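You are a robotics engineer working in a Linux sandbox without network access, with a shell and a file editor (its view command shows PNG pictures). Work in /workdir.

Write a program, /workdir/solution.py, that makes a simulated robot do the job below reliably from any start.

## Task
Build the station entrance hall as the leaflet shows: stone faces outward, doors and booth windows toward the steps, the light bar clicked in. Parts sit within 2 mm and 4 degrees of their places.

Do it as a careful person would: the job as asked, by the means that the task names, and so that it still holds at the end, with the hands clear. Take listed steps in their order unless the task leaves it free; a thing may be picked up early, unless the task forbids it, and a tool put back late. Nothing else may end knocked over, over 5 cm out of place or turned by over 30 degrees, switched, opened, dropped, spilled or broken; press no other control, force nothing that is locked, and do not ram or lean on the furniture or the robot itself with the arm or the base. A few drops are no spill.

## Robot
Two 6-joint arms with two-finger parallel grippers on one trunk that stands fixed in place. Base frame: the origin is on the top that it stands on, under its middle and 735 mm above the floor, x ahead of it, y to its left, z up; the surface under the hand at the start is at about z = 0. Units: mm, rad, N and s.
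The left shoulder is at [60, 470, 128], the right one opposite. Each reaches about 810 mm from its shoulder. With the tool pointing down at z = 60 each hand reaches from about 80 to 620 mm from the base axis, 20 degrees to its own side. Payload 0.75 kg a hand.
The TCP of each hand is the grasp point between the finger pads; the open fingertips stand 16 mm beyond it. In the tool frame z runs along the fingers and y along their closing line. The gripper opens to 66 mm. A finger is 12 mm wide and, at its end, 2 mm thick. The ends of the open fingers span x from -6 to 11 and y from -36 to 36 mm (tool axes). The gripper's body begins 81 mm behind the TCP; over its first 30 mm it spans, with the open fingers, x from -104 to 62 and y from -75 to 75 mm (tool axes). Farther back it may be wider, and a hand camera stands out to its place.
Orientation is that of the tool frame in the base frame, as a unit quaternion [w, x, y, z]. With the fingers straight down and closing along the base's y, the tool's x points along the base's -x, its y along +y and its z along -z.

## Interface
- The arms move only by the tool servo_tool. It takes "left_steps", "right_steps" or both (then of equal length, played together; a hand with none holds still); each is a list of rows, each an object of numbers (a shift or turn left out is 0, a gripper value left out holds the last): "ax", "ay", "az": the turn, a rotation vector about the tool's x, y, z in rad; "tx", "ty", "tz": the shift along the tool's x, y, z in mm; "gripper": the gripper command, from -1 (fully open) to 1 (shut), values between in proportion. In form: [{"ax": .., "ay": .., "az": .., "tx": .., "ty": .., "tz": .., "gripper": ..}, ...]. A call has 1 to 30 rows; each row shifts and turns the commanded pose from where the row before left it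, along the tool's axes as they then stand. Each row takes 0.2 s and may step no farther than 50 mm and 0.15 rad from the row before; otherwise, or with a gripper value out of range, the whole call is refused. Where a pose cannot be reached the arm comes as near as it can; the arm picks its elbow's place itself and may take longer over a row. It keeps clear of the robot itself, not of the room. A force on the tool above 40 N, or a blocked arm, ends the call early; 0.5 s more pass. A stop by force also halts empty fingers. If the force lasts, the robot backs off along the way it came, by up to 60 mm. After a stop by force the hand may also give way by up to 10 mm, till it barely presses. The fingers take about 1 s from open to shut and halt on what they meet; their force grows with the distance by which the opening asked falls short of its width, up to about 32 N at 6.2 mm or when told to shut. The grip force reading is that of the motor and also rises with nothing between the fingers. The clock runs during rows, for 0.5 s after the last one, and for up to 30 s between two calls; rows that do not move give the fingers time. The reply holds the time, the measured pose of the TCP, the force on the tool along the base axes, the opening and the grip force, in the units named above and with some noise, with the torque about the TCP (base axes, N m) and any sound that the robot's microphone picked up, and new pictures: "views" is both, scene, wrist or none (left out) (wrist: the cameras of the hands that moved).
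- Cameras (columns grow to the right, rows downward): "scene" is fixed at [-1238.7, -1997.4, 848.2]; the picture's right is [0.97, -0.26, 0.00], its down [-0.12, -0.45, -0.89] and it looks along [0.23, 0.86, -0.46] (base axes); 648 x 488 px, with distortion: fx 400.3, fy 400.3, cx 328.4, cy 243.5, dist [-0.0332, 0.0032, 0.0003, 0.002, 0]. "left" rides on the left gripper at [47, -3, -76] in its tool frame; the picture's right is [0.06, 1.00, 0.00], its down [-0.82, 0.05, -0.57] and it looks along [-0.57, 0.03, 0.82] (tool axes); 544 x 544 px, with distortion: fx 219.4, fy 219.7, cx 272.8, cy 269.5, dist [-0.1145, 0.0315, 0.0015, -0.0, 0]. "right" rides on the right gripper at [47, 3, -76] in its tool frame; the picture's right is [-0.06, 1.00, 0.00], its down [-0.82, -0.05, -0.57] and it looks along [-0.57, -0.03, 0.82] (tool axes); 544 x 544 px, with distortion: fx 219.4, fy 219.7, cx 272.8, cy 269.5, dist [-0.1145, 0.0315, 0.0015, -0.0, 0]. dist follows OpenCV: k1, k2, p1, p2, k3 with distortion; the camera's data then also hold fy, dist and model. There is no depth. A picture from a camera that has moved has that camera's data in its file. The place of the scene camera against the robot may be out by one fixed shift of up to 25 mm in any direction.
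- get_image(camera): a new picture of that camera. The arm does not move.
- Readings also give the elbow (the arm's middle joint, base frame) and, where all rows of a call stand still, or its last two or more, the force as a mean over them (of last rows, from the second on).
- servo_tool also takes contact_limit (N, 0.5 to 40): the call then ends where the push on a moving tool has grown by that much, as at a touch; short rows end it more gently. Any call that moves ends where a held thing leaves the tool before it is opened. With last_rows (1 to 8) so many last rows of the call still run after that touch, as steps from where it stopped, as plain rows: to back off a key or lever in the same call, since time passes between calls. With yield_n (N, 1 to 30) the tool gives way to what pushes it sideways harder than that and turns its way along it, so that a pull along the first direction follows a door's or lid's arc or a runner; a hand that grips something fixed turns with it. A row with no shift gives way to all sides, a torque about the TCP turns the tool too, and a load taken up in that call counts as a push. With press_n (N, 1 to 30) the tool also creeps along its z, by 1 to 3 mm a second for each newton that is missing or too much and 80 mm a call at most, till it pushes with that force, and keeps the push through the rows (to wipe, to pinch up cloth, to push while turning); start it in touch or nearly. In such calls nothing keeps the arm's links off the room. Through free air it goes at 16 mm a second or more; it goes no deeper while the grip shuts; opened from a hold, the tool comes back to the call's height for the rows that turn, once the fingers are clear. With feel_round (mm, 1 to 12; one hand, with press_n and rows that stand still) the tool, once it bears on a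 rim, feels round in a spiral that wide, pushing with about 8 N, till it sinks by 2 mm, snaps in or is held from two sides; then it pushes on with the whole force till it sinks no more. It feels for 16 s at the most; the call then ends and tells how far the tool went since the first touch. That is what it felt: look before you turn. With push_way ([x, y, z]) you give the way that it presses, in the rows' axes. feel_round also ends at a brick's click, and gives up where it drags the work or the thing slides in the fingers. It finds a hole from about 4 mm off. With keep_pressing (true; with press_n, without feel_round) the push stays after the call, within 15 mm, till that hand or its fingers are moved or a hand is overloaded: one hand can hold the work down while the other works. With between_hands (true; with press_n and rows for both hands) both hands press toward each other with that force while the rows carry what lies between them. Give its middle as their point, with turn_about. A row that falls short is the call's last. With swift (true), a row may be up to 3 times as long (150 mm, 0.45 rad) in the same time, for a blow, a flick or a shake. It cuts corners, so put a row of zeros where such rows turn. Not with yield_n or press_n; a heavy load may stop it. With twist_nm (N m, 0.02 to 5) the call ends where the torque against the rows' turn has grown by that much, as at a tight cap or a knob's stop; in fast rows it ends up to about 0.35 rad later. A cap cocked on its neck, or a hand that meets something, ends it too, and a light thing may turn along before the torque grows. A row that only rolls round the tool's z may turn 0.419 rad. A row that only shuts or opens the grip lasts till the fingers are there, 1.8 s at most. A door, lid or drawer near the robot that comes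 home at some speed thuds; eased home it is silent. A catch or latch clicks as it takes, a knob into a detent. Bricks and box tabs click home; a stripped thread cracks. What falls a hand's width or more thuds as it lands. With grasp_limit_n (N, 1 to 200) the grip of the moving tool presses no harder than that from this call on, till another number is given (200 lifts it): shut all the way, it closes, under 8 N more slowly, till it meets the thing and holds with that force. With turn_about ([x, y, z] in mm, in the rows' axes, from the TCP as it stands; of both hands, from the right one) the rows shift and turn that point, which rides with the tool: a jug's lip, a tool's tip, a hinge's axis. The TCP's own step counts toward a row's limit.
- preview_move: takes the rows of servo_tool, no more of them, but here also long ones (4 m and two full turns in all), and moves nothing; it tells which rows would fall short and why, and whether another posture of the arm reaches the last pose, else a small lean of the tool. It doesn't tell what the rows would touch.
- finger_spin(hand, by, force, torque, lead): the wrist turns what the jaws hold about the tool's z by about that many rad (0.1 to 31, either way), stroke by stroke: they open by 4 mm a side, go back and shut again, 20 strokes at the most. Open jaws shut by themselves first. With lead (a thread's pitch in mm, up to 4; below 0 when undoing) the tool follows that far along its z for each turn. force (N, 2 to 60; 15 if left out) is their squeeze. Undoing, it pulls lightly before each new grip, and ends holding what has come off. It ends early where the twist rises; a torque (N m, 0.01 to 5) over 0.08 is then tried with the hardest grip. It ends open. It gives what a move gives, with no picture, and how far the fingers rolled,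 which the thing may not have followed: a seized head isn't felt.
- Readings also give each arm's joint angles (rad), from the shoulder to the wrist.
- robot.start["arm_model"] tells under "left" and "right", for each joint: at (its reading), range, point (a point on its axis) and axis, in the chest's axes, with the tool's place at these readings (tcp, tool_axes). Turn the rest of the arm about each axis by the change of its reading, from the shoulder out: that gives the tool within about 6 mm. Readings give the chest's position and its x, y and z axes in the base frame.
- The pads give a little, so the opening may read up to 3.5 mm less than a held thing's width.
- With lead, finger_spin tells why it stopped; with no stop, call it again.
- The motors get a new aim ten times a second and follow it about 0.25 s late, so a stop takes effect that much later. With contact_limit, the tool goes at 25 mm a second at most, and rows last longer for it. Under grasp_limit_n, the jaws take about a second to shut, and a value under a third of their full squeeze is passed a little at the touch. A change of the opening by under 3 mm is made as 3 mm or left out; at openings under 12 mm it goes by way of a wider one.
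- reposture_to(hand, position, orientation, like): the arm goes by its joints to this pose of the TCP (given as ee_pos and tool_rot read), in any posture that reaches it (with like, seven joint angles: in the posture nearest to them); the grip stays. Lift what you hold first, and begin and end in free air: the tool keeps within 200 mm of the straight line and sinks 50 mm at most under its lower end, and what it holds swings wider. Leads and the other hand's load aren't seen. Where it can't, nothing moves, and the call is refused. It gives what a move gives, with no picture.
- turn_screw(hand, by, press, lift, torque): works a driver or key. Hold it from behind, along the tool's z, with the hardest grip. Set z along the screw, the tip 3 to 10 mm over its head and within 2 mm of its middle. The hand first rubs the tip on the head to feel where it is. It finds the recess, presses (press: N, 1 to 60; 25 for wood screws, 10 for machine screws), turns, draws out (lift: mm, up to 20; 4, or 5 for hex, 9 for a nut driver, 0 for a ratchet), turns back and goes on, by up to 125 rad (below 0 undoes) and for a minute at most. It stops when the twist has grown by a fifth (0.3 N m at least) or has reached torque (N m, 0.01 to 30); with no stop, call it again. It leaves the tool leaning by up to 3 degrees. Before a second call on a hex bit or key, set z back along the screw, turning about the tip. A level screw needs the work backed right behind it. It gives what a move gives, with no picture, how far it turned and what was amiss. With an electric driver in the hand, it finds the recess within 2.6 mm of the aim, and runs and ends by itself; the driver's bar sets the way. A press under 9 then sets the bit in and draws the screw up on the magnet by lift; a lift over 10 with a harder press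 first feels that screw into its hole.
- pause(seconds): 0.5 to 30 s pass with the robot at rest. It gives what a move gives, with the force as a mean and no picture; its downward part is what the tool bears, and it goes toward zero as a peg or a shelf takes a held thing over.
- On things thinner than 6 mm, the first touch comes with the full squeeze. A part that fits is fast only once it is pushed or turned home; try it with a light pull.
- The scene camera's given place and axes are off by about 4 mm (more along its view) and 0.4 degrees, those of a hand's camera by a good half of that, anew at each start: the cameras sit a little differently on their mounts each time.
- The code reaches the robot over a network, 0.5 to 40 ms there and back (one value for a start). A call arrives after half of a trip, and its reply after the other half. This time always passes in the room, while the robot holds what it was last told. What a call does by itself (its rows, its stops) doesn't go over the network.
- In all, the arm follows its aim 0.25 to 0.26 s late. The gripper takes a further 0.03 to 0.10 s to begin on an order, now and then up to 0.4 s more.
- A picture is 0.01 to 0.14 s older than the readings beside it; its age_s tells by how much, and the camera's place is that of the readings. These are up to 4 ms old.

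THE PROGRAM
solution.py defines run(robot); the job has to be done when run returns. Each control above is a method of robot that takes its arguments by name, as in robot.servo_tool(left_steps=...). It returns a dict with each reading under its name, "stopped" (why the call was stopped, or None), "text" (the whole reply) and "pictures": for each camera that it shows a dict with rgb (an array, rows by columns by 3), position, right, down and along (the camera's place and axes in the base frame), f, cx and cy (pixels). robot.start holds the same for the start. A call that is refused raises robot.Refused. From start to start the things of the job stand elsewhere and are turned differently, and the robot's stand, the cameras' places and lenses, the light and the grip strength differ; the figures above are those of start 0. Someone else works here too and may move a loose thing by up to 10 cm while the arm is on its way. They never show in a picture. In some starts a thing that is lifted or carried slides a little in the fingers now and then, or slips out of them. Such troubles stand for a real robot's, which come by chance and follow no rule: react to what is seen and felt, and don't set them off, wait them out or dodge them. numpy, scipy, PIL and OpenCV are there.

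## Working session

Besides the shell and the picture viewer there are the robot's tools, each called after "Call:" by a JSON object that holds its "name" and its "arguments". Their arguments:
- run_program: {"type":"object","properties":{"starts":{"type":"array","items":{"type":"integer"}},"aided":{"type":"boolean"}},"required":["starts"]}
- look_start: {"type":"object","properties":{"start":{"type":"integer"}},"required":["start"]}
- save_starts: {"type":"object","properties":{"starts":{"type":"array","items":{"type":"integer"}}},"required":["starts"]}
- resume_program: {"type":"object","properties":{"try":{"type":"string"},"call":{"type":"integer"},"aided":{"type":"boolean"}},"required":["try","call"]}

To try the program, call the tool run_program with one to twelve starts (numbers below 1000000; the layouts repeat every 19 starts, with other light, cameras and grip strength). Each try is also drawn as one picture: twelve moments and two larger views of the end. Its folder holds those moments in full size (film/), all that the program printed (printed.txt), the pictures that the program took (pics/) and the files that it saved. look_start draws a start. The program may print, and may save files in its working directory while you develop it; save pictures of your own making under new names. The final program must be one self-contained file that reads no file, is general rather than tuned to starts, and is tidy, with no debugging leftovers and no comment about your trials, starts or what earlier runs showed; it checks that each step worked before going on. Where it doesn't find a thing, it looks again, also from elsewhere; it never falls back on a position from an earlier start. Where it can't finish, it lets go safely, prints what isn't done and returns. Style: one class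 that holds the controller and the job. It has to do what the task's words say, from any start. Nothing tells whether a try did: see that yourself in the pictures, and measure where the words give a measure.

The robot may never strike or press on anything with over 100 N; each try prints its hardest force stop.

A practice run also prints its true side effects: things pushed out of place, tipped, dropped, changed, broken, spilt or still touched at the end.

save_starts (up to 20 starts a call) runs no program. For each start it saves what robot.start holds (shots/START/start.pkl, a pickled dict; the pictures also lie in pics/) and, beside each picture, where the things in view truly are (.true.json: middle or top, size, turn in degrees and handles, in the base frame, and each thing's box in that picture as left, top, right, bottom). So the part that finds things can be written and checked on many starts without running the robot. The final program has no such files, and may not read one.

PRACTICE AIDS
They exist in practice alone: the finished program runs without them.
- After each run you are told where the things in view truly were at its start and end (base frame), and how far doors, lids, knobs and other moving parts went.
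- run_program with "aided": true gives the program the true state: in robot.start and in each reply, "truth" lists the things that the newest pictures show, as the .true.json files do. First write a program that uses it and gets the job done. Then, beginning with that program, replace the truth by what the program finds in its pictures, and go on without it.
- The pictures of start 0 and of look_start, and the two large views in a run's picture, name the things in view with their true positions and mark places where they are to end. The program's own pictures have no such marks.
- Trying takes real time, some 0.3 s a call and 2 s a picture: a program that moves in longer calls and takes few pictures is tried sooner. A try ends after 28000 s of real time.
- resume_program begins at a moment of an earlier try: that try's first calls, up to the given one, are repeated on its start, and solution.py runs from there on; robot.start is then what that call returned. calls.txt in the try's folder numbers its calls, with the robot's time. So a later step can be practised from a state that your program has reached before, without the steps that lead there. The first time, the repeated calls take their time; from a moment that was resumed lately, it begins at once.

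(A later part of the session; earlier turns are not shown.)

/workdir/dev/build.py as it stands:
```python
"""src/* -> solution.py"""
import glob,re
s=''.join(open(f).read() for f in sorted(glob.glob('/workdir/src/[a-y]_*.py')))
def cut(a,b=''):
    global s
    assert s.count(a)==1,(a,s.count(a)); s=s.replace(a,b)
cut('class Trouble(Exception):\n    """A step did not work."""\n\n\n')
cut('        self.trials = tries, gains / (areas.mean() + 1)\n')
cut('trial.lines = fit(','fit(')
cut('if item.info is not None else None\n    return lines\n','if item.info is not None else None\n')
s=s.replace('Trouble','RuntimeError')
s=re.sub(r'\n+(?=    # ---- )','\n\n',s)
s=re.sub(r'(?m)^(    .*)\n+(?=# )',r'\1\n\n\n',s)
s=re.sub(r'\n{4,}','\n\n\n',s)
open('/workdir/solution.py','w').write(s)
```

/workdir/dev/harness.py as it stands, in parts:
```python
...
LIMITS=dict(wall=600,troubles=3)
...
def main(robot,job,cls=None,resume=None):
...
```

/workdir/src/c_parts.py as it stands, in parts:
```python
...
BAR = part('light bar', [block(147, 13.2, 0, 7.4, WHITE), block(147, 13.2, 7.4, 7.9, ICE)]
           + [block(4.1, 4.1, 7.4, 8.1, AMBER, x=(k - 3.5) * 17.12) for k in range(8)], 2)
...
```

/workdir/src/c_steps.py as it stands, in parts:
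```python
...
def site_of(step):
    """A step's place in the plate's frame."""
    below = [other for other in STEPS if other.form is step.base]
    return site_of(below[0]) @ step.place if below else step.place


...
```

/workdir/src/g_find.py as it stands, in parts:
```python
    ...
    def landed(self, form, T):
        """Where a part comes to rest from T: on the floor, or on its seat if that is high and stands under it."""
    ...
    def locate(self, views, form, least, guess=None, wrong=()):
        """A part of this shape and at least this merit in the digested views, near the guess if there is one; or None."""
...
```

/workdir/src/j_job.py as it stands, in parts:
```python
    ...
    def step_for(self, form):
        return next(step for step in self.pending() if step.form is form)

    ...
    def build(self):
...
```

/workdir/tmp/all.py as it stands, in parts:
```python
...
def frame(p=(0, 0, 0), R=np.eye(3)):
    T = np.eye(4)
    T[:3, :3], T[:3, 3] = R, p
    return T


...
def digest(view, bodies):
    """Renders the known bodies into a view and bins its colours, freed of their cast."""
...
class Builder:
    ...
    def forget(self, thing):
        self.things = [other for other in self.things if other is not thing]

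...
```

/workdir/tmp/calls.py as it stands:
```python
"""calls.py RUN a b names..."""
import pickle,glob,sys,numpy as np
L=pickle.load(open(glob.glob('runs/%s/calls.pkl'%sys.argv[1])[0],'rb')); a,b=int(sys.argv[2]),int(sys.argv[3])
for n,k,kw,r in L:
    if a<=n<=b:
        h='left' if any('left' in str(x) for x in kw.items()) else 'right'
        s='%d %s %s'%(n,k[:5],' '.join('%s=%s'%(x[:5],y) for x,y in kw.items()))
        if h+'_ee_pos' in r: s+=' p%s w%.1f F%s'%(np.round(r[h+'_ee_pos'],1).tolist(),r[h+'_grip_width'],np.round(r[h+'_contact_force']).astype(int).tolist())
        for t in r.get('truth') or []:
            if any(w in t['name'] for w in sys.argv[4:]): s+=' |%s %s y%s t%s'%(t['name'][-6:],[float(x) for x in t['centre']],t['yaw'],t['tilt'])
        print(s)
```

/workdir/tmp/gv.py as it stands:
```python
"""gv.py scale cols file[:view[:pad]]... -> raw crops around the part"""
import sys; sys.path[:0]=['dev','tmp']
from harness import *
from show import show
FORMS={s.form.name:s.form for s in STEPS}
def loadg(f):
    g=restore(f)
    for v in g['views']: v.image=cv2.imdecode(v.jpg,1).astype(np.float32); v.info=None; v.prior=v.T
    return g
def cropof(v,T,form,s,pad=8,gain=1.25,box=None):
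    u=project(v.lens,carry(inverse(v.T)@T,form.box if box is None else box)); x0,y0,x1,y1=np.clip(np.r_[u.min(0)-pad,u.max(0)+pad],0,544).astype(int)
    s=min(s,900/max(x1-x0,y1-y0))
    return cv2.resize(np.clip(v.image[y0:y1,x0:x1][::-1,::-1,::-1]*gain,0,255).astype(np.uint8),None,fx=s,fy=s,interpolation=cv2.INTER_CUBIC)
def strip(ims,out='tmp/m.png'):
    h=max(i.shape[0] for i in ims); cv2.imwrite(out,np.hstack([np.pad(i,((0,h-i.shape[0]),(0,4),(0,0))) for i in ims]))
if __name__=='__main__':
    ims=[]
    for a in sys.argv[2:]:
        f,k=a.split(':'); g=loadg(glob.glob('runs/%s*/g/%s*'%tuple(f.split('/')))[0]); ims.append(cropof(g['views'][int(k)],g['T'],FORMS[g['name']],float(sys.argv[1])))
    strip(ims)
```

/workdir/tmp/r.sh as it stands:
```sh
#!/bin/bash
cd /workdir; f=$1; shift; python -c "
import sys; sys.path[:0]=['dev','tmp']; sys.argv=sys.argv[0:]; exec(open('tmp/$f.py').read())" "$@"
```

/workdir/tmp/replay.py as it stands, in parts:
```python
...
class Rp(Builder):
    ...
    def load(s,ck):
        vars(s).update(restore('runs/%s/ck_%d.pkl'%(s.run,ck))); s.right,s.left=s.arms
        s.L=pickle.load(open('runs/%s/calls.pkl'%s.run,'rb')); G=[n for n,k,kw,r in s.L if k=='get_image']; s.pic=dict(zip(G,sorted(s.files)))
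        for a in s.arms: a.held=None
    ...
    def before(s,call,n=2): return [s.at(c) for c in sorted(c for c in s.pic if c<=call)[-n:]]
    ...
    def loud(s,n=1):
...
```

```bash
cd /workdir && pgrep -f det.py; for f in tmp/d_old.txt tmp/d.txt; do echo $f; grep -c TAKEN $f; grep "BAD TAKEN" $f | cut -c1-150; grep missing $f | grep -v "\[\]"; grep TAKEN $f | grep wall | awk '{for(i=1;i<=NF;i++) if($i=="merit") print $(i+1)}' | sort -n | sed -n '1,4p;38p'; done; tail -n 3 tmp/dA.txt
```

```text
tmp/d_old.txt
342
2 booth         area    985 q  2.29 share 0.81 merit 0.89 d [-1.8  0.5 -1.1] yaw 179.8 tilt 0/0 BAD TAKEN
18 booth         area   1588 q  2.21 share 0.67 merit 0.75 d [-1.2  0.4  0.4] yaw 178.8 tilt 0/0 BAD TAKEN
0.67
0.68
0.70
0.71
0.82
tmp/d.txt
342
2 booth         area    985 q  2.29 share 0.81 merit 0.89 d [-1.8  0.5 -1.1] yaw 179.8 tilt 0/0 BAD TAKEN
18 booth         area   1588 q  2.21 share 0.67 merit 0.75 d [-1.2  0.4  0.4] yaw 178.8 tilt 0/0 BAD TAKEN
0.67
0.68
0.70
0.71
0.82
    18 dome          area   2121 q  2.59 share 0.65 merit 0.75 d [-0.5 -0.3 -0. ] yaw -0.0 tilt 0/0
    18 dome          area   2060 q  2.18 share 0.38 merit 0.39 d [-5.8  6.4 -5.6] yaw 0.0 tilt 89/0 BAD
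    18 dome          area   1859 q  2.03 share 0.38 merit 0.38 d [-6.7  2.6 -5.7] yaw 0.0 tilt 115/0 BAD
```

```bash
cd /workdir && cat tmp/dA.txt tmp/dB.txt > tmp/d.txt; f=tmp/d.txt; grep -c TAKEN $f; grep "BAD TAKEN" $f | cut -c1-150; grep missing $f | tr '\n' ';'; grep TAKEN $f | grep wall | awk '{for(i=1;i<=NF;i++) if($i=="merit") print $(i+1)}' | sort -n | sed -n '1,4p;38p'; grep TAKEN $f | awk '{for(i=1;i<=NF;i++) if($i=="merit") print $(i+1), $0}' | sort -n | head -5 | cut -c1-140
```

```text
341
2 booth         area    985 q  2.28 share 0.81 merit 0.89 d [-1.8  0.5 -1.1] yaw 179.8 tilt 0/0 BAD TAKEN
18 booth         area   1590 q  2.21 share 0.68 merit 0.76 d [-1.3  0.4  0.5] yaw 179.0 tilt 0/0 BAD TAKEN
0 missing [] 55s;2 missing [] 59s;4 missing [] 43s;6 missing [] 55s;8 missing [] 57s;10 missing [] 45s;12 missing [] 70s;14 missing [] 86s;16 missing [] 59s;1 missing [] 44s;3 missing [] 59s;5 missing [] 44s;7 missing [] 40s;9 missing [] 44s;11 missing [] 42s;13 missing [] 56s;15 missing [] 41s;17 missing [] 58s;0.67
0.68
0.71
0.72
0.84
0.49 2 bench         area   1777 q  1.44 share 0.52 merit 0.49 d [-1.7  1.2  0.9] yaw 0.2 tilt 24/24 TAKEN
0.61 2 bench         area   1759 q  1.34 share 0.58 merit 0.61 d [-0.6 -0.7 -0.4] yaw 0.3 tilt 0/0 TAKEN
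0.62 2 column        area   1137 q  1.25 share 0.59 merit 0.62 d [-0.4  1.3  0.1] yaw 0.6 tilt 0/0 TAKEN
0.62 3 bench         area   2457 q  2.54 share 0.52 merit 0.62 d [-0.6 -0.3  0.4] yaw -0.1 tilt 0/0 TAKEN
0.62 3 column        area   1391 q  1.23 share 0.59 merit 0.62 d [-0.6  1.9  0.4] yaw -0.8 tilt 0/0 TAKEN
```

```bash
cd /workdir && cat > tmp/t2.py <<'E'
from replay import *
s=Rp('042_start76'); s.load(941); V=s.before(954); print([(v.arm.name,round(v.share,2),int(v.count)) for v in V])
bar=[x for x in s.things if x.shape is BAR][0]; print(bar.T[:3,3]); T=s.landed(BAR,bar.T); print(T[:3,3])
s.forget(bar)
for v in V: digest(v,s.scenery+s.things)
s.loud(); f=s.locate(V,BAR,.36,T); print(f and f.merit)
cv2.imwrite('tmp/m.png',np.vstack(s.shown))
E
bash tmp/r.sh t2
```

```text
[('right', np.float64(0.63), 585), ('right', np.float64(0.65), 647)]
[ 129.37 -100.25   41.02]
[ 129.37 -100.25    0.03]
  merit -0.00 share 0.00 n 80 gain/area -3.93 area 620 marks [0 0] [147.6 -85.5   4.1] yaw 89 tilt 0
None
```

View /workdir/tmp/m.png

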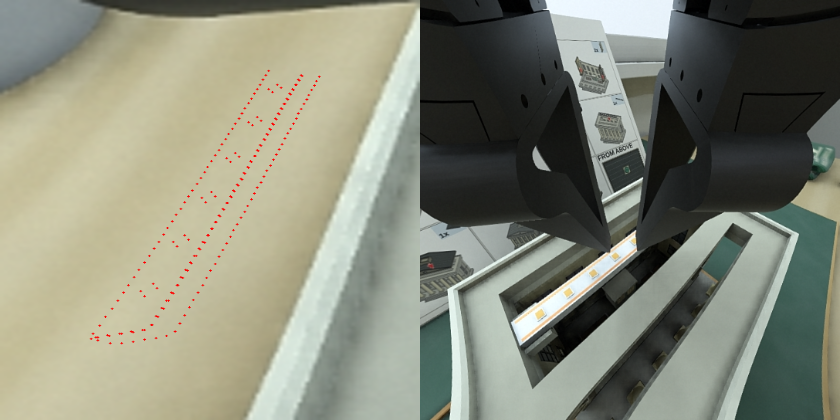

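```bash
cd /workdir && cat > tmp/t2.py <<'E'
from replay import *
s=Rp('042_start76'); s.load(941); V=s.before(954); print([(v.arm.name,round(v.share,2),int(v.count)) for v in V])
bar=[x for x in s.things if x.shape is BAR][0]; site=s.plate.T@site_of(s.step_for(BAR)); print(site[:3,3]); T=s.landed(BAR,frame((355,-208,152),site[:3,:3])); print(T[:3,3])
s.forget(bar)
for v in V: digest(v,s.scenery+s.things)
s.loud(); f=s.locate(V,BAR,.36,T); print(f and f.merit)
cv2.imwrite('tmp/m.png',np.vstack(s.shown))
E
bash tmp/r.sh t2
```

```text
[('right', np.float64(0.63), 585), ('right', np.float64(0.65), 647)]
[ 356.17 -208.87  122.6 ]
[ 355.  -208.   125.6]
  merit 0.95 share 0.87 n 297 gain/area 2.18 area 11135 marks [0 0] [ 371.1 -200.4  128.3] yaw -90 tilt 0
0.9537954798802788
```

```bash
cd /workdir && python dev/build.py && cp solution.py tmp/solution_c14.py && cat > solution.py <<'E'
import sys; sys.path.insert(0,'/workdir/dev')
from harness import *
PLAN={79:[(3,'lift'),(7,'lift')],80:[(0,'hover'),(14,'hover')],81:[(4,'lift'),(13,'lift')],82:[(6,'lift'),(16,'hover')],83:[(2,'lift'),(9,'lift')],
84:[(5,'lift'),(17,'lift')],85:[(8,'hover'),(15,'lift')],86:[(1,'lift'),(16,'lift')],87:[(4,'hover'),(17,'hover')],88:[(14,'lift'),(12,'lift')]}
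def job(b):
    LIMITS.update(wall=4200,troubles=12,total=12,cpu=1000,drops=PLAN[int(os.getcwd().split('start')[-1])]); b.build()
def run(robot): main(robot,job,Clumsy)
E
```

```text
(no output)
```

Call:
{"name": "run_program", "arguments": {"starts": [79,80,81,82,83,84,85,86,87,88], "aided": true}}

```text
start 79: the program ran to its end; ended at 2438 s after 1680 calls; force stops 5, the hardest at 51 N; side effects: none; picture: runs/043_start79/film.png
truly, at the start (base frame, mm): window wall middle [405.0, 35.0, 59.0], turned -90.0 degrees; door wall middle [350.0, 35.0, 59.0], turned -90.0 degrees; short side wall middle [295.0, 85.0, 59.0], turned -90.0 degrees; double bench middle [152.0, -70.0, 9.0], turned 110.0 degrees; short side wall middle [295.0, -15.0, 59.0], turned -90.0 degrees; double bench middle [218.0, -293.0, 18.0], turned -105.0 degrees; ticket booth middle [247.0, -118.0, 27.0], turned 96.0 degrees; column middle [235.0, 135.0, 62.0], turned -90.0 degrees; column middle [235.0, 95.0, 62.0], turned -90.0 degrees; column middle [235.0, 55.0, 62.0], turned -90.0 degrees; column middle [235.0, 15.0, 62.0], turned -90.0 degrees; column middle [235.0, -25.0, 62.0], turned -90.0 degrees; column middle [235.0, -65.0, 62.0], turned -90.0 degrees; ceiling frame middle [274.0, -512.0, 20.0], turned -88.0 degrees; gabled roof middle [431.0, -429.0, 31.0], turned -96.0 degrees; clock turret middle [150.0, -149.0, 13.0], turned -178.0 degrees
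truly, at the end (base frame, mm): window wall middle [403.0, -200.0, 66.0], turned 90.0 degrees; door wall middle [338.0, -200.0, 66.0], turned -90.0 degrees; short side wall middle [371.0, -280.0, 66.0], turned 0.0 degrees; short side wall middle [371.0, -120.0, 66.0], turned -180.0 degrees; ticket booth middle [383.0, -199.0, 34.0], turned -90.0 degrees; column middle [305.0, -120.0, 69.0], turned 90.0 degrees; column middle [305.0, -152.0, 69.0], turned -90.0 degrees; column middle [305.0, -184.0, 69.0], turned 90.0 degrees; column middle [305.0, -216.0, 69.0], turned 90.0 degrees; column middle [305.0, -248.0, 69.0], turned 90.0 degrees; column middle [304.0, -280.0, 69.0], turned -180.0 degrees; ceiling frame middle [353.0, -200.0, 127.0], turned -91.0 degrees; gabled roof middle [431.0, -429.0, 31.0], turned -96.0 degrees; clock turret middle [228.0, -347.0, 31.0], turned -31.0 degrees; dome middle [152.0, -381.0, 10.0], turned -94.0 degrees; light bar middle [178.0, -193.0, 4.0], turned -91.0 degrees

start 80: the program ran to its end; ended at 1428 s after 952 calls; force stops 0; side effects: none; picture: runs/043_start80/film.png
truly, at the start (base frame, mm): window wall middle [405.0, 35.0, 59.0], turned -90.0 degrees; door wall middle [350.0, 35.0, 59.0], turned -90.0 degrees; short side wall middle [295.0, 85.0, 59.0], turned -90.0 degrees; double bench middle [203.0, -104.0, 18.0], turned -15.0 degrees; short side wall middle [295.0, -15.0, 59.0], turned -90.0 degrees; double bench middle [101.0, -236.0, 9.0], turned 109.0 degrees; ticket booth middle [194.0, 2.0, 27.0], turned 107.0 degrees; column middle [235.0, 135.0, 62.0], turned -90.0 degrees; column middle [235.0, 95.0, 62.0], turned -90.0 degrees; column middle [235.0, 55.0, 62.0],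 turned -90.0 degrees; column middle [235.0, 15.0, 62.0], turned -90.0 degrees; column middle [235.0, -25.0, 62.0], turned -90.0 degrees; column middle [235.0, -65.0, 62.0], turned -90.0 degrees; ceiling frame middle [259.0, -412.0, 20.0], turned 104.0 degrees; gabled roof middle [430.0, -450.0, 31.0], turned -90.0 degrees; clock turret middle [475.0, -82.0, 31.0], turned -90.0 degrees
truly, at the end (base frame, mm): window wall middle [402.0, -200.0, 66.0], turned 90.0 degrees; door wall middle [338.0, -200.0, 66.0], turned -90.0 degrees; short side wall middle [370.0, -280.0, 66.0], turned 0.0 degrees; short side wall middle [370.0, -120.0, 66.0], turned 180.0 degrees; column middle [304.0, -121.0, 69.0], turned 90.0 degrees; column middle [304.0, -153.0, 69.0], turned 90.0 degrees; column middle [304.0, -185.0, 69.0], turned -90.0 degrees; column middle [303.0, -217.0, 69.0], turned 90.0 degrees; column middle [303.0, -249.0, 69.0], turned 90.0 degrees; column middle [304.0, -281.0, 69.0], turned 180.0 degrees; ceiling frame middle [353.0, -200.0, 127.0], turned -90.0 degrees; gabled roof middle [352.0, -200.0, 155.0], turned 90.0 degrees; clock turret middle [353.0, -201.0, 193.0], turned -90.0 degrees; dome middle [353.0, -201.0, 223.0], turned 29.0 degrees; stepped podium middle [343.0, -200.0, 15.0], turned -90.0 degrees; green project board middle [450.0, -200.0, 8.0], turned -90.0 degrees

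start 81: the program ran to its end; ended at 1349 s after 907 calls; force stops 0; side effects: none; picture: runs/043_start81/film.png
truly, at the start (base frame, mm): window wall middle [405.0, 35.0, 59.0], turned -90.0 degrees; door wall middle [350.0, 35.0, 59.0], turned -90.0 degrees; short side wall middle [295.0, 85.0, 59.0], turned -90.0 degrees; double bench middle [234.0, -189.0, 18.0], turned -17.0 degrees; short side wall middle [295.0, -15.0, 59.0], turned -90.0 degrees; ticket booth middle [135.0, -196.0, 18.0], turned 55.0 degrees; column middle [235.0, 135.0, 62.0], turned -90.0 degrees; column middle [235.0, 95.0, 62.0], turned -90.0 degrees; column middle [235.0, 55.0, 62.0], turned -90.0 degrees; column middle [235.0, 15.0, 62.0], turned -90.0 degrees; column middle [235.0, -25.0, 62.0], turned -90.0 degrees; column middle [235.0, -65.0, 62.0], turned -90.0 degrees; ceiling frame middle [275.0, -435.0, 20.0], turned -90.0 degrees; gabled roof middle [430.0, -450.0, 31.0], turned -90.0 degrees; clock turret middle [460.0, -40.0, 31.0], turned -108.0 degrees; light bar middle [458.0, -200.0, 13.0], turned -90.0 degrees
truly, at the end (base frame, mm): window wall middle [402.0, -201.0, 66.0], turned 90.0 degrees; door wall middle [337.0, -201.0, 66.0], turned -90.0 degrees; short side wall middle [369.0, -280.0, 66.0], turned 0.0 degrees; short side wall middle [370.0, -121.0, 66.0], turned 180.0 degrees; column middle [303.0, -121.0, 69.0], turned 90.0 degrees; column middle [303.0, -152.0, 69.0], turned 90.0 degrees; column middle [303.0, -185.0, 69.0], turned 90.0 degrees; column middle [303.0, -216.0, 69.0], turned 89.0 degrees; column middle [303.0, -248.0, 69.0], turned 90.0 degrees; column middle [303.0, -280.0, 69.0], turned 180.0 degrees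; ceiling frame middle [352.0, -201.0, 127.0], turned -90.0 degrees; gabled roof middle [351.0, -201.0, 155.0], turned 90.0 degrees; clock turret middle [351.0, -201.0, 193.0], turned -90.0 degrees; dome middle [351.0, -201.0, 223.0], turned 164.0 degrees; stepped podium middle [342.0, -200.0, 15.0], turned -90.0 degrees; green project board middle [450.0, -200.0, 8.0], turned -90.0 degrees

start 82: the program ran to its end; ended at 1439 s after 976 calls; force stops 0; side effects: none; picture: runs/043_start82/film.png
truly, at the start (base frame, mm): window wall middle [405.0, 35.0, 59.0], turned -90.0 degrees; door wall middle [350.0, 35.0, 59.0], turned -90.0 degrees; short side wall middle [295.0, 85.0, 59.0], turned -90.0 degrees; double bench middle [192.0, -39.0, 18.0], turned -38.0 degrees; short side wall middle [295.0, -15.0, 59.0], turned -90.0 degrees; double bench middle [128.0, -246.0, 9.0], turned 111.0 degrees; ticket booth middle [132.0, -129.0, 18.0], turned -55.0 degrees; column middle [235.0, 135.0, 62.0], turned -90.0 degrees; column middle [235.0, 95.0, 62.0], turned -90.0 degrees; column middle [235.0, 55.0, 62.0], turned -90.0 degrees; column middle [235.0, 15.0, 62.0], turned -90.0 degrees; column middle [235.0, -25.0, 62.0], turned -90.0 degrees; column middle [235.0, -65.0, 62.0], turned -90.0 degrees; ceiling frame middle [275.0, -435.0, 20.0], turned -90.0 degrees; gabled roof middle [414.0, -446.0, 31.0], turned -90.0 degrees; clock turret middle [454.0, 111.0, 31.0], turned 90.0 degrees
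truly, at the end (base frame, mm): window wall middle [402.0, -200.0, 66.0], turned 90.0 degrees; door wall middle [337.0, -200.0, 66.0], turned -90.0 degrees; short side wall middle [370.0, -280.0, 66.0], turned 0.0 degrees; short side wall middle [370.0, -120.0, 66.0], turned -180.0 degrees; column middle [304.0, -120.0, 69.0], turned 90.0 degrees; column middle [303.0, -153.0, 69.0], turned 90.0 degrees; column middle [304.0, -184.0, 69.0], turned -90.0 degrees; column middle [303.0, -217.0, 69.0], turned 90.0 degrees; column middle [304.0, -249.0, 69.0], turned -90.0 degrees; column middle [303.0, -281.0, 69.0], turned 179.0 degrees; ceiling frame middle [352.0, -201.0, 127.0], turned -90.0 degrees; gabled roof middle [353.0, -201.0, 155.0], turned 90.0 degrees; clock turret middle [353.0, -201.0, 193.0], turned 90.0 degrees; dome middle [353.0, -201.0, 223.0], turned 123.0 degrees; stepped podium middle [343.0, -200.0, 15.0], turned -90.0 degrees; green project board middle [450.0, -200.0, 8.0], turned -90.0 degrees

start 83: the program ran to its end; ended at 1530 s after 1001 calls; force stops 0; side effects: none; picture: runs/043_start83/film.png
truly, at the start (base frame, mm): window wall middle [405.0, 35.0, 59.0], turned -90.0 degrees; door wall middle [350.0, 35.0, 59.0], turned -90.0 degrees; short side wall middle [295.0, 85.0, 59.0], turned -90.0 degrees; double bench middle [194.0, 69.0, 18.0], turned 83.0 degrees; short side wall middle [295.0, -15.0, 59.0], turned -90.0 degrees; double bench middle [110.0, -233.0, 9.0], turned 25.0 degrees; ticket booth middle [194.0, -198.0, 27.0], turned -55.0 degrees; column middle [235.0, 135.0, 62.0], turned -90.0 degrees; column middle [235.0, 95.0, 62.0], turned -90.0 degrees; column middle [235.0,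 55.0, 62.0], turned -90.0 degrees; column middle [235.0, 15.0, 62.0], turned -90.0 degrees; column middle [235.0, -25.0, 62.0], turned -90.0 degrees; column middle [235.0, -65.0, 62.0], turned -90.0 degrees; ceiling frame middle [270.0, -517.0, 20.0], turned -88.0 degrees; gabled roof middle [430.0, -450.0, 31.0], turned -90.0 degrees; clock turret middle [475.0, -82.0, 31.0], turned -90.0 degrees
truly, at the end (base frame, mm): window wall middle [402.0, -200.0, 66.0], turned 90.0 degrees; door wall middle [338.0, -200.0, 66.0], turned -90.0 degrees; short side wall middle [370.0, -280.0, 66.0], turned 0.0 degrees; short side wall middle [370.0, -120.0, 66.0], turned -180.0 degrees; column middle [303.0, -120.0, 69.0], turned 90.0 degrees; column middle [303.0, -152.0, 69.0], turned 90.0 degrees; column middle [303.0, -184.0, 69.0], turned 90.0 degrees; column middle [304.0, -216.0, 69.0], turned 90.0 degrees; column middle [304.0, -248.0, 69.0], turned 90.0 degrees; column middle [304.0, -280.0, 69.0], turned 180.0 degrees; ceiling frame middle [352.0, -200.0, 127.0], turned -90.0 degrees; gabled roof middle [351.0, -200.0, 155.0], turned 90.0 degrees; clock turret middle [352.0, -201.0, 193.0], turned -90.0 degrees; dome middle [352.0, -201.0, 223.0], turned -4.0 degrees; stepped podium middle [343.0, -200.0, 15.0], turned -90.0 degrees; green project board middle [450.0, -200.0, 8.0], turned -90.0 degrees

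start 84: the program ran to its end; ended at 1588 s after 1056 calls; force stops 0; side effects: none; picture: runs/043_start84/film.png
truly, at the start (base frame, mm): window wall middle [405.0, 35.0, 59.0], turned -90.0 degrees; door wall middle [350.0, 35.0, 59.0], turned -90.0 degrees; short side wall middle [295.0, 85.0, 59.0], turned -90.0 degrees; double bench middle [164.0, -172.0, 7.0], turned 114.0 degrees; short side wall middle [295.0, -15.0, 59.0], turned -90.0 degrees; ticket booth middle [107.0, -132.0, 18.0], turned 67.0 degrees; column middle [235.0, 135.0, 62.0], turned -90.0 degrees; column middle [235.0, 95.0, 62.0], turned -90.0 degrees; column middle [235.0, 55.0, 62.0], turned -90.0 degrees; column middle [235.0, 15.0, 62.0], turned -90.0 degrees; column middle [235.0, -25.0, 62.0], turned -90.0 degrees; column middle [235.0, -65.0, 62.0], turned -90.0 degrees; ceiling frame middle [275.0, -435.0, 20.0], turned -90.0 degrees; gabled roof middle [430.0, -450.0, 31.0], turned -90.0 degrees; clock turret middle [165.0, 16.0, 13.0], turned 11.0 degrees; dome middle [463.0, -334.0, 24.0], turned -80.0 degrees
truly, at the end (base frame, mm): window wall middle [402.0, -200.0, 66.0], turned 90.0 degrees; door wall middle [337.0, -201.0, 66.0], turned -90.0 degrees; short side wall middle [370.0, -280.0, 66.0], turned 0.0 degrees; short side wall middle [370.0, -120.0, 66.0], turned -180.0 degrees; column middle [303.0, -120.0, 69.0], turned 90.0 degrees; column middle [303.0, -152.0, 69.0], turned 90.0 degrees; column middle [303.0, -184.0, 69.0], turned 90.0 degrees; column middle [303.0, -216.0, 69.0], turned 90.0 degrees; column middle [303.0, -248.0, 69.0], turned 90.0 degrees; column middle [303.0, -280.0, 69.0], turned -180.0 degrees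; ceiling frame middle [352.0, -201.0, 127.0], turned -90.0 degrees; gabled roof middle [352.0, -200.0, 155.0], turned -90.0 degrees; clock turret middle [352.0, -200.0, 193.0], turned 180.0 degrees; dome middle [352.0, -200.0, 223.0], turned -168.0 degrees; stepped podium middle [342.0, -200.0, 15.0], turned -90.0 degrees; green project board middle [450.0, -200.0, 8.0], turned -90.0 degrees

start 85: the program ran to its end; ended at 1842 s after 1115 calls; force stops 0; side effects: none; picture: runs/043_start85/film.png
truly, at the start (base frame, mm): window wall middle [405.0, 35.0, 59.0], turned -90.0 degrees; door wall middle [350.0, 35.0, 59.0], turned -90.0 degrees; short side wall middle [295.0, 85.0, 59.0], turned -90.0 degrees; double bench middle [196.0, 52.0, 18.0], turned 21.0 degrees; short side wall middle [295.0, -15.0, 59.0], turned -90.0 degrees; double bench middle [110.0, -238.0, 9.0], turned -152.0 degrees; ticket booth middle [159.0, -10.0, 16.0], turned -165.0 degrees; column middle [235.0, 135.0, 62.0], turned -90.0 degrees; column middle [235.0, 95.0, 62.0], turned -90.0 degrees; column middle [235.0, 55.0, 62.0], turned -90.0 degrees; column middle [235.0, 15.0, 62.0], turned -90.0 degrees; column middle [235.0, -25.0, 62.0], turned -90.0 degrees; column middle [235.0, -65.0, 62.0], turned -90.0 degrees; ceiling frame middle [275.0, -435.0, 20.0], turned -90.0 degrees; gabled roof middle [457.0, -493.0, 31.0], turned 2.0 degrees; clock turret middle [467.0, -29.0, 31.0], turned -60.0 degrees
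truly, at the end (base frame, mm): window wall middle [402.0, -199.0, 66.0], turned 90.0 degrees; door wall middle [338.0, -199.0, 66.0], turned -90.0 degrees; short side wall middle [370.0, -280.0, 66.0], turned 0.0 degrees; short side wall middle [370.0, -119.0, 66.0], turned 180.0 degrees; column middle [304.0, -120.0, 69.0], turned 90.0 degrees; column middle [304.0, -152.0, 69.0], turned 90.0 degrees; column middle [304.0, -184.0, 69.0], turned -90.0 degrees; column middle [303.0, -216.0, 69.0], turned 90.0 degrees; column middle [303.0, -248.0, 69.0], turned 0.0 degrees; column middle [303.0, -280.0, 69.0], turned 180.0 degrees; ceiling frame middle [352.0, -200.0, 127.0], turned -90.0 degrees; gabled roof middle [352.0, -201.0, 155.0], turned 90.0 degrees; clock turret middle [352.0, -201.0, 193.0], turned -90.0 degrees; dome middle [352.0, -201.0, 223.0], turned -158.0 degrees; stepped podium middle [343.0, -200.0, 15.0], turned -90.0 degrees; green project board middle [450.0, -200.0, 8.0], turned -90.0 degrees

start 86: the program ran to its end; ended at 1537 s after 973 calls; force stops 0; side effects: none; picture: runs/043_start86/film.png
truly, at the start (base frame, mm): window wall middle [405.0, 35.0, 59.0], turned -90.0 degrees; door wall middle [350.0, 35.0, 59.0], turned -90.0 degrees; short side wall middle [295.0, 85.0, 59.0], turned -90.0 degrees; short side wall middle [295.0, -15.0, 59.0], turned -90.0 degrees; ticket booth middle [117.0, 28.0, 18.0], turned -178.0 degrees; column middle [235.0, 135.0, 62.0], turned -90.0 degrees; column middle [235.0, 95.0, 62.0], turned -90.0 degrees; column middle [235.0, 55.0, 62.0], turned -90.0 degrees; column middle [235.0, 15.0, 62.0], turned -90.0 degrees; column middle [235.0, -25.0, 62.0],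 turned -90.0 degrees; column middle [235.0, -65.0, 62.0], turned -90.0 degrees; ceiling frame middle [275.0, -435.0, 20.0], turned -90.0 degrees; gabled roof middle [430.0, -450.0, 31.0], turned -90.0 degrees; clock turret middle [474.0, -186.0, 31.0], turned -12.0 degrees; dome middle [477.0, -255.0, 24.0], turned 31.0 degrees; light bar middle [128.0, -170.0, 4.0], turned 83.0 degrees
truly, at the end (base frame, mm): window wall middle [402.0, -200.0, 66.0], turned 90.0 degrees; door wall middle [338.0, -200.0, 66.0], turned -90.0 degrees; short side wall middle [370.0, -280.0, 66.0], turned 0.0 degrees; short side wall middle [369.0, -120.0, 66.0], turned -180.0 degrees; column middle [303.0, -120.0, 69.0], turned 90.0 degrees; column middle [303.0, -152.0, 69.0], turned 90.0 degrees; column middle [303.0, -184.0, 69.0], turned -89.0 degrees; column middle [303.0, -216.0, 69.0], turned 90.0 degrees; column middle [303.0, -248.0, 69.0], turned 90.0 degrees; column middle [303.0, -280.0, 69.0], turned 180.0 degrees; ceiling frame middle [352.0, -200.0, 127.0], turned -90.0 degrees; gabled roof middle [351.0, -199.0, 155.0], turned 90.0 degrees; clock turret middle [351.0, -199.0, 193.0], turned -180.0 degrees; dome middle [351.0, -199.0, 223.0], turned 169.0 degrees; stepped podium middle [343.0, -200.0, 15.0], turned -90.0 degrees; green project board middle [450.0, -200.0, 8.0], turned -90.0 degrees

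start 87: the program ran to its end; ended at 1625 s after 1106 calls; force stops 0; side effects: none; picture: runs/043_start87/film.png
truly, at the start (base frame, mm): window wall middle [405.0, 35.0, 59.0], turned -90.0 degrees; door wall middle [350.0, 35.0, 59.0], turned -90.0 degrees; short side wall middle [295.0, 85.0, 59.0], turned -90.0 degrees; short side wall middle [295.0, -15.0, 59.0], turned -90.0 degrees; ticket booth middle [150.0, -131.0, 18.0], turned 122.0 degrees; column middle [235.0, 135.0, 62.0], turned -90.0 degrees; column middle [235.0, 95.0, 62.0], turned -90.0 degrees; column middle [235.0, 55.0, 62.0], turned -90.0 degrees; column middle [235.0, 15.0, 62.0], turned -90.0 degrees; column middle [235.0, -25.0, 62.0], turned -90.0 degrees; column middle [235.0, -65.0, 62.0], turned -90.0 degrees; ceiling frame middle [275.0, -435.0, 20.0], turned -90.0 degrees; gabled roof middle [430.0, -450.0, 31.0], turned -90.0 degrees; clock turret middle [475.0, -50.0, 31.0], turned 176.0 degrees; dome middle [449.0, -331.0, 24.0], turned 57.0 degrees; light bar middle [458.0, -200.0, 13.0], turned -90.0 degrees
truly, at the end (base frame, mm): window wall middle [403.0, -200.0, 66.0], turned 90.0 degrees; door wall middle [339.0, -200.0, 66.0], turned -90.0 degrees; short side wall middle [370.0, -280.0, 66.0], turned 0.0 degrees; short side wall middle [371.0, -120.0, 66.0], turned -180.0 degrees; column middle [305.0, -120.0, 69.0], turned 90.0 degrees; column middle [305.0, -152.0, 69.0], turned 90.0 degrees; column middle [305.0, -184.0, 69.0], turned 90.0 degrees; column middle [304.0, -216.0, 69.0], turned 90.0 degrees; column middle [304.0, -248.0, 69.0], turned 90.0 degrees; column middle [304.0, -280.0, 69.0], turned -180.0 degrees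; ceiling frame middle [353.0, -200.0, 127.0], turned -90.0 degrees; gabled roof middle [353.0, -201.0, 155.0], turned -90.0 degrees; clock turret middle [353.0, -201.0, 193.0], turned 90.0 degrees; dome middle [353.0, -201.0, 223.0], turned -52.0 degrees; stepped podium middle [343.0, -200.0, 15.0], turned -90.0 degrees; green project board middle [450.0, -200.0, 8.0], turned -90.0 degrees

start 88: the program ran to its end; ended at 1507 s after 980 calls; force stops 0; side effects: none; picture: runs/043_start88/film.png
truly, at the start (base frame, mm): window wall middle [405.0, 35.0, 59.0], turned -90.0 degrees; door wall middle [350.0, 35.0, 59.0], turned -90.0 degrees; short side wall middle [295.0, 85.0, 59.0], turned -90.0 degrees; double bench middle [283.0, 176.0, 18.0], turned 7.0 degrees; short side wall middle [295.0, -15.0, 59.0], turned -90.0 degrees; double bench middle [418.0, -356.0, 18.0], turned -171.0 degrees; ticket booth middle [199.0, -63.0, 27.0], turned -76.0 degrees; column middle [235.0, 135.0, 62.0], turned -90.0 degrees; column middle [235.0, 95.0, 62.0], turned -90.0 degrees; column middle [235.0, 55.0, 62.0], turned -90.0 degrees; column middle [235.0, 15.0, 62.0], turned -90.0 degrees; column middle [235.0, -25.0, 62.0], turned -90.0 degrees; column middle [235.0, -65.0, 62.0], turned -90.0 degrees; ceiling frame middle [275.0, -435.0, 20.0], turned -90.0 degrees; gabled roof middle [477.0, -533.0, 31.0], turned 160.0 degrees; clock turret middle [397.0, 160.0, 31.0], turned 3.0 degrees
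truly, at the end (base frame, mm): window wall middle [402.0, -200.0, 66.0], turned 90.0 degrees; door wall middle [337.0, -201.0, 66.0], turned -90.0 degrees; short side wall middle [369.0, -280.0, 66.0], turned 0.0 degrees; short side wall middle [370.0, -120.0, 66.0], turned 180.0 degrees; column middle [303.0, -120.0, 69.0], turned 0.0 degrees; column middle [303.0, -152.0, 69.0], turned 90.0 degrees; column middle [303.0, -184.0, 69.0], turned 90.0 degrees; column middle [303.0, -216.0, 69.0], turned 90.0 degrees; column middle [303.0, -248.0, 69.0], turned 90.0 degrees; column middle [303.0, -281.0, 69.0], turned -180.0 degrees; ceiling frame middle [352.0, -201.0, 127.0], turned -90.0 degrees; gabled roof middle [351.0, -201.0, 155.0], turned 90.0 degrees; clock turret middle [351.0, -201.0, 193.0], turned -90.0 degrees; dome middle [351.0, -201.0, 223.0], turned -99.0 degrees; stepped podium middle [342.0, -200.0, 15.0], turned -90.0 degrees; green project board middle [450.0, -200.0, 8.0], turned -90.0 degrees
```

```bash
cd /workdir; for s in 79 80 81 82 83 84 85 86 87 88; do echo "== $s"; grep -h "DROP\|Setback\|STOP/NOTE [a-zA-M]\|VERIFY\|straight \|Not done\|END\|Error\|Interrupt" runs/043_start$s/log.txt | cut -c1-170; done
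```

```text
== 79
   #100 STOP/NOTE stopped in row 1 (right hand): the force on the tool passed its limit at 40 N (the readings are from after the stop); the commanded pose is now the meas
#219 330s c102 DROP window wall from [402.  29.  38.]
Setback: the window wall has left the fingers.
#390 584s c147 DROP column from [235. -76.  37.]
Setback: the column has left the fingers.
   #697 STOP/NOTE stopped in row 7 (right hand): the held thing left the tool; the commanded pose is now the measured one | head pan, tilt: [-0.323, 0.895] / heard: thud 
Setback: the arm was stopped on its way: stopped in row 7 (right hand): the held thing left the tool; the commanded pose is now the measured one.
Setback: no grip was found for the light bar.
Setback: the light bar does not go into its place.
Setback: the light bar does not sit well in the fingers.
   #1444 STOP/NOTE stopped in row 4 (right hand): the force on the tool passed its limit at 42 N (the readings are from after the stop); the commanded pose is now the mea
   #1445 STOP/NOTE stopped in row 6 (right hand): the force on the tool passed its limit at 46 N (the readings are from after the stop); the commanded pose is now the mea
Setback: the light bar does not sit well in the fingers.
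   #1650 STOP/NOTE stopped in row 3 (right hand): the force on the tool passed its limit at 51 N (the readings are from after the stop); the commanded pose is now the mea
   #1651 STOP/NOTE stopped in row 7 (right hand): the force on the tool passed its limit at 46 N (the readings are from after the stop); the commanded pose is now the mea
Setback: no grip was found for the light bar.
Setback: no grip was found for the light bar.
Setback: no grip was found for the light bar.
Not done: the light bar is not in its place.
Not done: the roof is not in its place.
Not done: the turret is not in its place.
Not done: the dome is not in its place.
#1680 2438s c630 END wall 4149 rss 379 MB
== 80
#134 224s c65 DROP bench from [ 360. -247.   43.]
Setback: the bench has left the fingers.
#645 952s c214 VERIFY side wall share 0.40 n 27
#756 1116s c254 DROP light bar from [ 358. -206.  151.]
Setback: the light bar has left the fingers.
#950 1421s c345 straight True
#952 1428s c345 END wall 2123 rss 317 MB
== 81
#257 392s c104 DROP side wall from [290. -16.  35.]
Setback: the side wall has left the fingers.
#653 960s c227 DROP ceiling frame from [ 256. -434.   39.]
Setback: the ceiling frame has left the fingers.
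#905 1342s c335 straight True
#907 1349s c335 END wall 2098 rss 277 MB
== 82
#380 544s c122 DROP door wall from [327.  35.  38.]
Setback: the door wall has left the fingers.
#867 1262s c290 DROP turret from [ 337. -197.  196.]
Setback: the turret has left the fingers.
#974 1433s c333 straight True
#976 1439s c333 END wall 2133 rss 399 MB
== 83
#213 340s c81 DROP booth from [ 184. -209.   38.]
Setback: the booth has left the fingers.
#546 823s c171 DROP column from [232.   1.  33.]
Setback: the column has left the fingers.
#999 1524s c362 straight True
#1001 1530s c362 END wall 2300 rss 317 MB
== 84
#413 579s c144 DROP side wall from [292. 101.  40.]
Setback: the side wall has left the fingers.
Setback: the turret is no longer where it was.
#994 1475s c360 DROP dome from [ 463. -319.   35.]
Setback: the dome has left the fingers.
#1054 1581s c380 straight True
#1056 1588s c380 END wall 2406 rss 390 MB
== 85
   #123 STOP/NOTE stopped in row 5 (right hand): the held thing left the tool; the commanded pose is now the measured one | stopped in row 5 (right hand): the held thing 
Setback: the arm was stopped on its way: stopped in row 5 (right hand): the held thing left the tool; the commanded pose is now the measured one.
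Setback: the booth is no longer where it was.
Setback: the booth is no longer where it was.
Setback: the fingers did not get hold of the booth.
Setback: the arm fell short.
#518 860s c204 DROP column from [ 292. -237.   41.]
Setback: the column has left the fingers.
Setback: no grip was found for the light bar.
#943 1565s c407 DROP roof from [ 445. -487.   37.]
Setback: the roof has left the fingers.
#1100 1810s c470 straight False
#1113 1835s c474 straight True
#1115 1842s c474 END wall 2595 rss 364 MB
== 86
   #144 STOP/NOTE stopped in row 12 (right hand): the held thing left the tool; the commanded pose is now the measured one | stopped in row 12 (right hand): the held thin
Setback: the arm was stopped on its way: stopped in row 12 (right hand): the held thing left the tool; the commanded pose is now the measured one.
#205 356s c117 DROP bench from [ 109. -334.   28.]
Setback: the bench has left the fingers.
#876 1380s c356 DROP turret from [ 152. -294.   29.]
Setback: the turret has left the fingers.
#971 1531s c395 straight True
#973 1537s c395 END wall 2280 rss 327 MB
== 87
Setback: the booth does not go into its place.
#458 629s c137 DROP side wall from [ 348. -113.   43.]
Setback: the side wall does not sit well in the fingers.
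#1046 1523s c352 DROP dome from [ 337. -194.  237.]
Setback: the dome has left the fingers.
#1104 1619s c369 straight True
#1106 1625s c370 END wall 2442 rss 327 MB
== 88
#631 963s c234 DROP column from [261. 141.  38.]
Setback: the column has left the fingers.
Setback: the light bar is no longer where it was.
#758 1152s c278 DROP light bar from [ 123. -108.   28.]
Setback: the light bar has left the fingers.
Setback: the turret is no longer where it was.
#978 1501s c356 straight True
#980 1507s c356 END wall 2256 rss 310 MB
```

```bash
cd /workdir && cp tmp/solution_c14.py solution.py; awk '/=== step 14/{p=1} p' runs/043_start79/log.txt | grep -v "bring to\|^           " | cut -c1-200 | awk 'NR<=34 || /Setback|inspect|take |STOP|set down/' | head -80
```

```text
#673 1010s c243 === step 14 light bar
#683 1034s c246 inspect light bar merit 1.02 share 0.88 front 0.0 at (124.5 -261.1 4.5) yaw 118.0 tilt 0.0
#683 1034s c246 take right light bar point [0 0 5] axis [0. 1. 0.] cost 0.0 tool z [ 0.  0. -1.] x [ 0.5  -0.87  0.  ]
#687 1042s c246   refine share 0.91 n 148 [-0.4 -0.5 0.1 | 0.0 0.0 0.0]
#689 1044s c246   refine share 0.90 n 167 [-0.1 -0.3 -0.1 | 0.0 0.0 -0.1]
#694 1049s c246   taken opening 12.0 [-1.2 0.0 1.5 | -0.0 -0.3 0.0]
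   #697 STOP/NOTE stopped in row 7 (right hand): the held thing left the tool; the commanded pose is now the measured one | head pan, tilt: [-0.323, 0.895] / heard: thud / stops so far: 1, the hardest
Setback: the arm was stopped on its way: stopped in row 7 (right hand): the held thing left the tool; the commanded pose is now the measured one.
#704 1061s c251 inspect light bar merit 0.78 share 0.75 front 0.0 at (151.5 -195.0 10.8) yaw 134.7 tilt 175.2
#712 1097s c274 inspect turret merit 0.71 share 0.72 front 0.0 at (160.6 -144.6 13.6) yaw -99.9 tilt 88.1 truth [ 161. -145.   13.] 171 87
#712 1097s c276 take right turret point [ 0  0 17] axis [-1. -0. -0.] cost 3.5 tool z [ 0.47 -0.07 -0.88] x [-0.87  0.13 -0.47]
#716 1103s c277   refine share 0.67 n 87 [-0.4 0.1 -0.6 | -0.1 0.9 0.4]
#718 1105s c277   refine share 0.64 n 97 [0.4 -0.3 0.1 | 0.1 0.1 0.1]
#723 1110s c277   taken opening 23.8 [-0.3 0.0 0.8 | 0.0 -0.2 -0.0]
#724 1112s c277 set down at [ 236. -360.   11.] up [-0.   0.2  1. ]
#727 1118s c278   gauge n 80 *0.69/3.7(0.6) 0.69/3.7(0.6) change [-0.3 0.1 -0.5 | 0.2 0.1 0.0] cams 0.8/0.62 low 0.44/38/door w
Setback: no grip was found for the light bar.
#740 1136s c280 inspect light bar merit 0.87 share 0.83 front 0.0 at (151.3 -194.1 9.6) yaw 134.2 tilt 163.0
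#742 1144s c297 take right light bar point [0 0 5] axis [0. 1. 0.] cost 4.5 tool z [ 0.24  0.16 -0.96] x [-0.72  0.69 -0.06]
#746 1166s c297   refine share 0.77 n 70 [0.2 0.3 -1.9 | -2.7 0.3 -0.4]
#748 1167s c297   refine share 0.87 n 81 [-0.3 -0.6 0.2 | -0.1 1.0 0.0]
#752 1171s c297   taken opening 12.7 [1.3 -0.0 -0.9 | -0.0 0.5 -0.0]
#753 1172s c297 set down at [ 151. -207.   14.] up [-0.1  0.3 -1. ]
#757 1183s c298   gauge n 65 *0.79/2.5(2.5) 0.86/2.6(9.9) change [0.1 -0.6 1.1 | 1.1 -0.0 0.4] cams 0.2/0.59 low 0.44/18/column
#770 1204s c300 inspect light bar merit 0.80 share 0.78 front 0.0 at (147.5 -195.3 6.9) yaw 71.7 tilt 172.2
#772 1211s c328 take right light bar point [0 0 5] axis [0. 1. 0.] cost 4.5 tool z [ 0.11 -0.08 -0.99] x [ 0.28  0.96 -0.05]
#777 1251s c329   refine share 0.90 n 159 [0.3 -0.7 -2.9 | 3.1 0.3 0.7]
#779 1252s c329   refine share 0.88 n 80 [0.1 -0.2 -0.9 | -0.8 0.1 -0.1]
#781 1255s c329   taken opening 12.2 [1.0 -0.0 -0.5 | -0.0 0.1 -0.0]
#782 1256s c329 set down at [ 151. -230.   12.] up [-0.   0.1 -1. ]
#786 1267s c330   gauge n 64 *0.86/2.5(6.5) 0.87/2.5(7.8) change [0.2 2.2 -2.2 | -3.3 -0.8 -0.5] cams 0.1/0.61 low 0.56/20/door w
#798 1284s c331 inspect light bar merit 0.90 share 0.87 front 0.0 at (149.9 -221.1 2.5) yaw 102.7 tilt 173.7
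#800 1290s c347 take right light bar point [0 0 5] axis [0. 1. 0.] cost 6.0 tool z [ 0.11  0.01 -0.99] x [-0.25  0.97 -0.01]
#804 1311s c347   refine share 0.89 n 68 [-0.1 0.1 -0.6 | -0.7 -0.4 -0.1]
#809 1316s c348 set down at [ 152. -208.   10.] up [-0.   0.1 -1. ]
#824 1336s c350 inspect light bar merit 0.66 share 0.64 front 0.0 at (149.5 -197.0 5.5) yaw 102.5 tilt 177.2
#827 1347s c376 take right light bar point [0 0 5] axis [0. 1. 0.] cost 4.5 tool z [ 0.01 -0.05 -1.  ] x [-0.25  0.97 -0.05]
#836 1382s c376 set down at [ 130. -208.   11.] up [-0. -0. -1.]
#852 1408s c380 inspect light bar merit 0.78 share 0.62 front 0.0 at (122.7 -195.1 3.0) yaw 41.7 tilt 0.0
#852 1408s c380 take right light bar point [0 0 5] axis [0. 1. 0.] cost 1.5 tool z [ 0.  0. -1.] x [-0.73 -0.69  0.  ]
Setback: the light bar does not go into its place.
#1165 1782s c474 set down at [ 174. -208.    0.] up [0. 0. 1.]
#1179 1802s c477 inspect light bar merit 0.87 share 0.71 front 0.0 at (172.4 -195.8 2.9) yaw 87.5 tilt 0.0
#1179 1802s c477 take right light bar point [0 0 5] axis [0. 1. 0.] cost 3.0 tool z [ 0.  0. -1.] x [-0.01 -1.    0.  ]
Setback: the light bar does not sit well in the fingers.
#1440 2118s c557 set down at [ 174. -208.    0.] up [0. 0. 1.]
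   #1444 STOP/NOTE stopped in row 4 (right hand): the force on the tool passed its limit at 42 N (the readings are from after the stop); the commanded pose is now the measured one | head pan, tilt: [-
   #1445 STOP/NOTE stopped in row 6 (right hand): the force on the tool passed its limit at 46 N (the readings are from after the stop); the commanded pose is now the measured one | head pan, tilt: [-
#1454 2142s c559 inspect light bar merit 0.73 share 0.57 front 0.0 at (169.6 -201.5 4.2) yaw -92.0 tilt 0.0
#1454 2142s c560 take right light bar point [0 0 5] axis [0. 1. 0.] cost 0.0 tool z [ 0.  0. -1.] x [0. 1. 0.]
Setback: the light bar does not sit well in the fingers.
#1646 2373s c614 set down at [ 174. -208.    0.] up [0. 0. 1.]
   #1650 STOP/NOTE stopped in row 3 (right hand): the force on the tool passed its limit at 51 N (the readings are from after the stop); the commanded pose is now the measured one | head pan, tilt: [-
   #1651 STOP/NOTE stopped in row 7 (right hand): the force on the tool passed its limit at 46 N (the readings are from after the stop); the commanded pose is now the measured one | head pan, tilt: [-
#1660 2394s c618 inspect light bar merit 0.92 share 0.77 front 0.0 at (177.2 -192.6 2.0) yaw -90.8 tilt 0.0
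Setback: no grip was found for the light bar.
#1669 2413s c623 inspect light bar merit 0.90 share 0.74 front 0.0 at (176.7 -192.8 1.5) yaw -91.1 tilt 0.0
Setback: no grip was found for the light bar.
#1678 2431s c628 inspect light bar merit 0.94 share 0.78 front 0.0 at (177.0 -192.7 1.7) yaw -90.8 tilt 0.0
Setback: no grip was found for the light bar.
```

```bash
cd /workdir && grep -n -B12 -A6 "#100 STOP" runs/043_start79/log.txt | cut -c1-260; python tmp/calls.py 043_start79 96 103 2>&1 | cut -c1-220
```

```text
25-#67 123s c61   refine share 0.91 n 160 [-0.7 -0.7 1.4 | 0.0 0.0 -0.1]
26-#69 125s c61   refine share 0.90 n 175 [-0.1 -0.1 0.2 | 0.0 0.0 0.0]
27-#71 127s c61   taken opening 12.0 [-0.0 0.0 0.1 | -0.0 -0.1 -0.0]
28-#72 128s c61 set down at [ 130. -274.    0.] up [0. 0. 1.]
29-#75 134s c62   gauge n 144 *0.87/3.5(0.9) 0.87/3.5(1.1) change [0.3 0.1 0.8 | 0.1 -0.0 0.2] cams 0.5/0.92
30-           at (127.7 -262.8 29.8) yaw 118.5 tilt 1.2
31-#82 142s c66 === step 99 way
32-#82 142s c66 === step 0 bench
33-#88 155s c69 inspect bench merit 0.74 share 0.65 front 0.0 at (243.5 -347.9 18.1) yaw -105.5 tilt 0.0 truth [ 244. -347.   18.] -105 0
34-#88 155s c70 take right bench point [ 0  0 10] axis [-1. -0. -0.] cost 0.0 tool z [ 0.  0. -1.] x [-0.97  0.24  0.  ]
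35-#92 163s c70   refine share 0.56 n 56 [0.7 0.1 -0.7 | 0.0 0.0 0.3]
36-#94 165s c70   refine share 0.54 n 73 [-0.5 -0.2 -0.1 | 0.0 0.0 -0.3]
37:   #100 STOP/NOTE stopped in row 1 (right hand): the force on the tool passed its limit at 40 N (the readings are from after the stop); the commanded pose is now the measured one | head pan, tilt: [-0.323, 0.895] / stops so far: 1, the hardest at 40 N / sto
38-#100 171s c70   taken opening 33.1 [0.0 -0.0 -1.1 | 0.0 -0.3 0.0]
39-#105 180s c71   watch from [-99. 216. 149.] 2
40-#107 180s c72   gauge n 67 *0.52/1.5(0.6) 0.52/1.6(0.5) 0.51/1.5(0.7) change [-0.4 0.2 0.6 | 0.1 0.3 -0.0] cams 0.5/0.90 1.0/0.87
41-           at (369.9 -243.4 49.7) yaw -89.8 tilt 0.4 truth [ 370. -243.   49.] -90 1 goal [-0.1 0.7 25.2 | -0.1 0.4 0.2]
42-#108 183s c72   bring to 11.0 -> [-0.0 -1.2 8.4 | -0.6 0.4 -0.1] F [0.8 0.2 0.9]
43-#109 184s c72   bring to 9.0 -> [-1.6 0.7 7.9 | 0.2 0.4 -0.0] F [ 3.7  2.7 -1.2]
96 servo right=2 p[249.3, -347.6, 35.3] w46.8 F[0, 0, -3]
97 servo right=2 p[248.6, -349.5, 30.2] w46.8 F[0, 0, 2]
98 servo right=2 p[248.7, -348.2, 34.2] w46.8 F[-1, 1, -2]
99 servo right=2 p[249.0, -347.5, 30.6] w46.8 F[-3, -1, 0]
100 servo right=1 grasp=200 p[249.8, -347.2, 31.1] w33.1 F[0, -1, 0]
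101 servo right=4 p[247.5, -349.4, 72.2] w33.1 F[0, 0, -2]
102 previ right=11
103 servo right=11 p[373.4, -243.7, 62.7] w33.1 F[-3, -2, -1]
```

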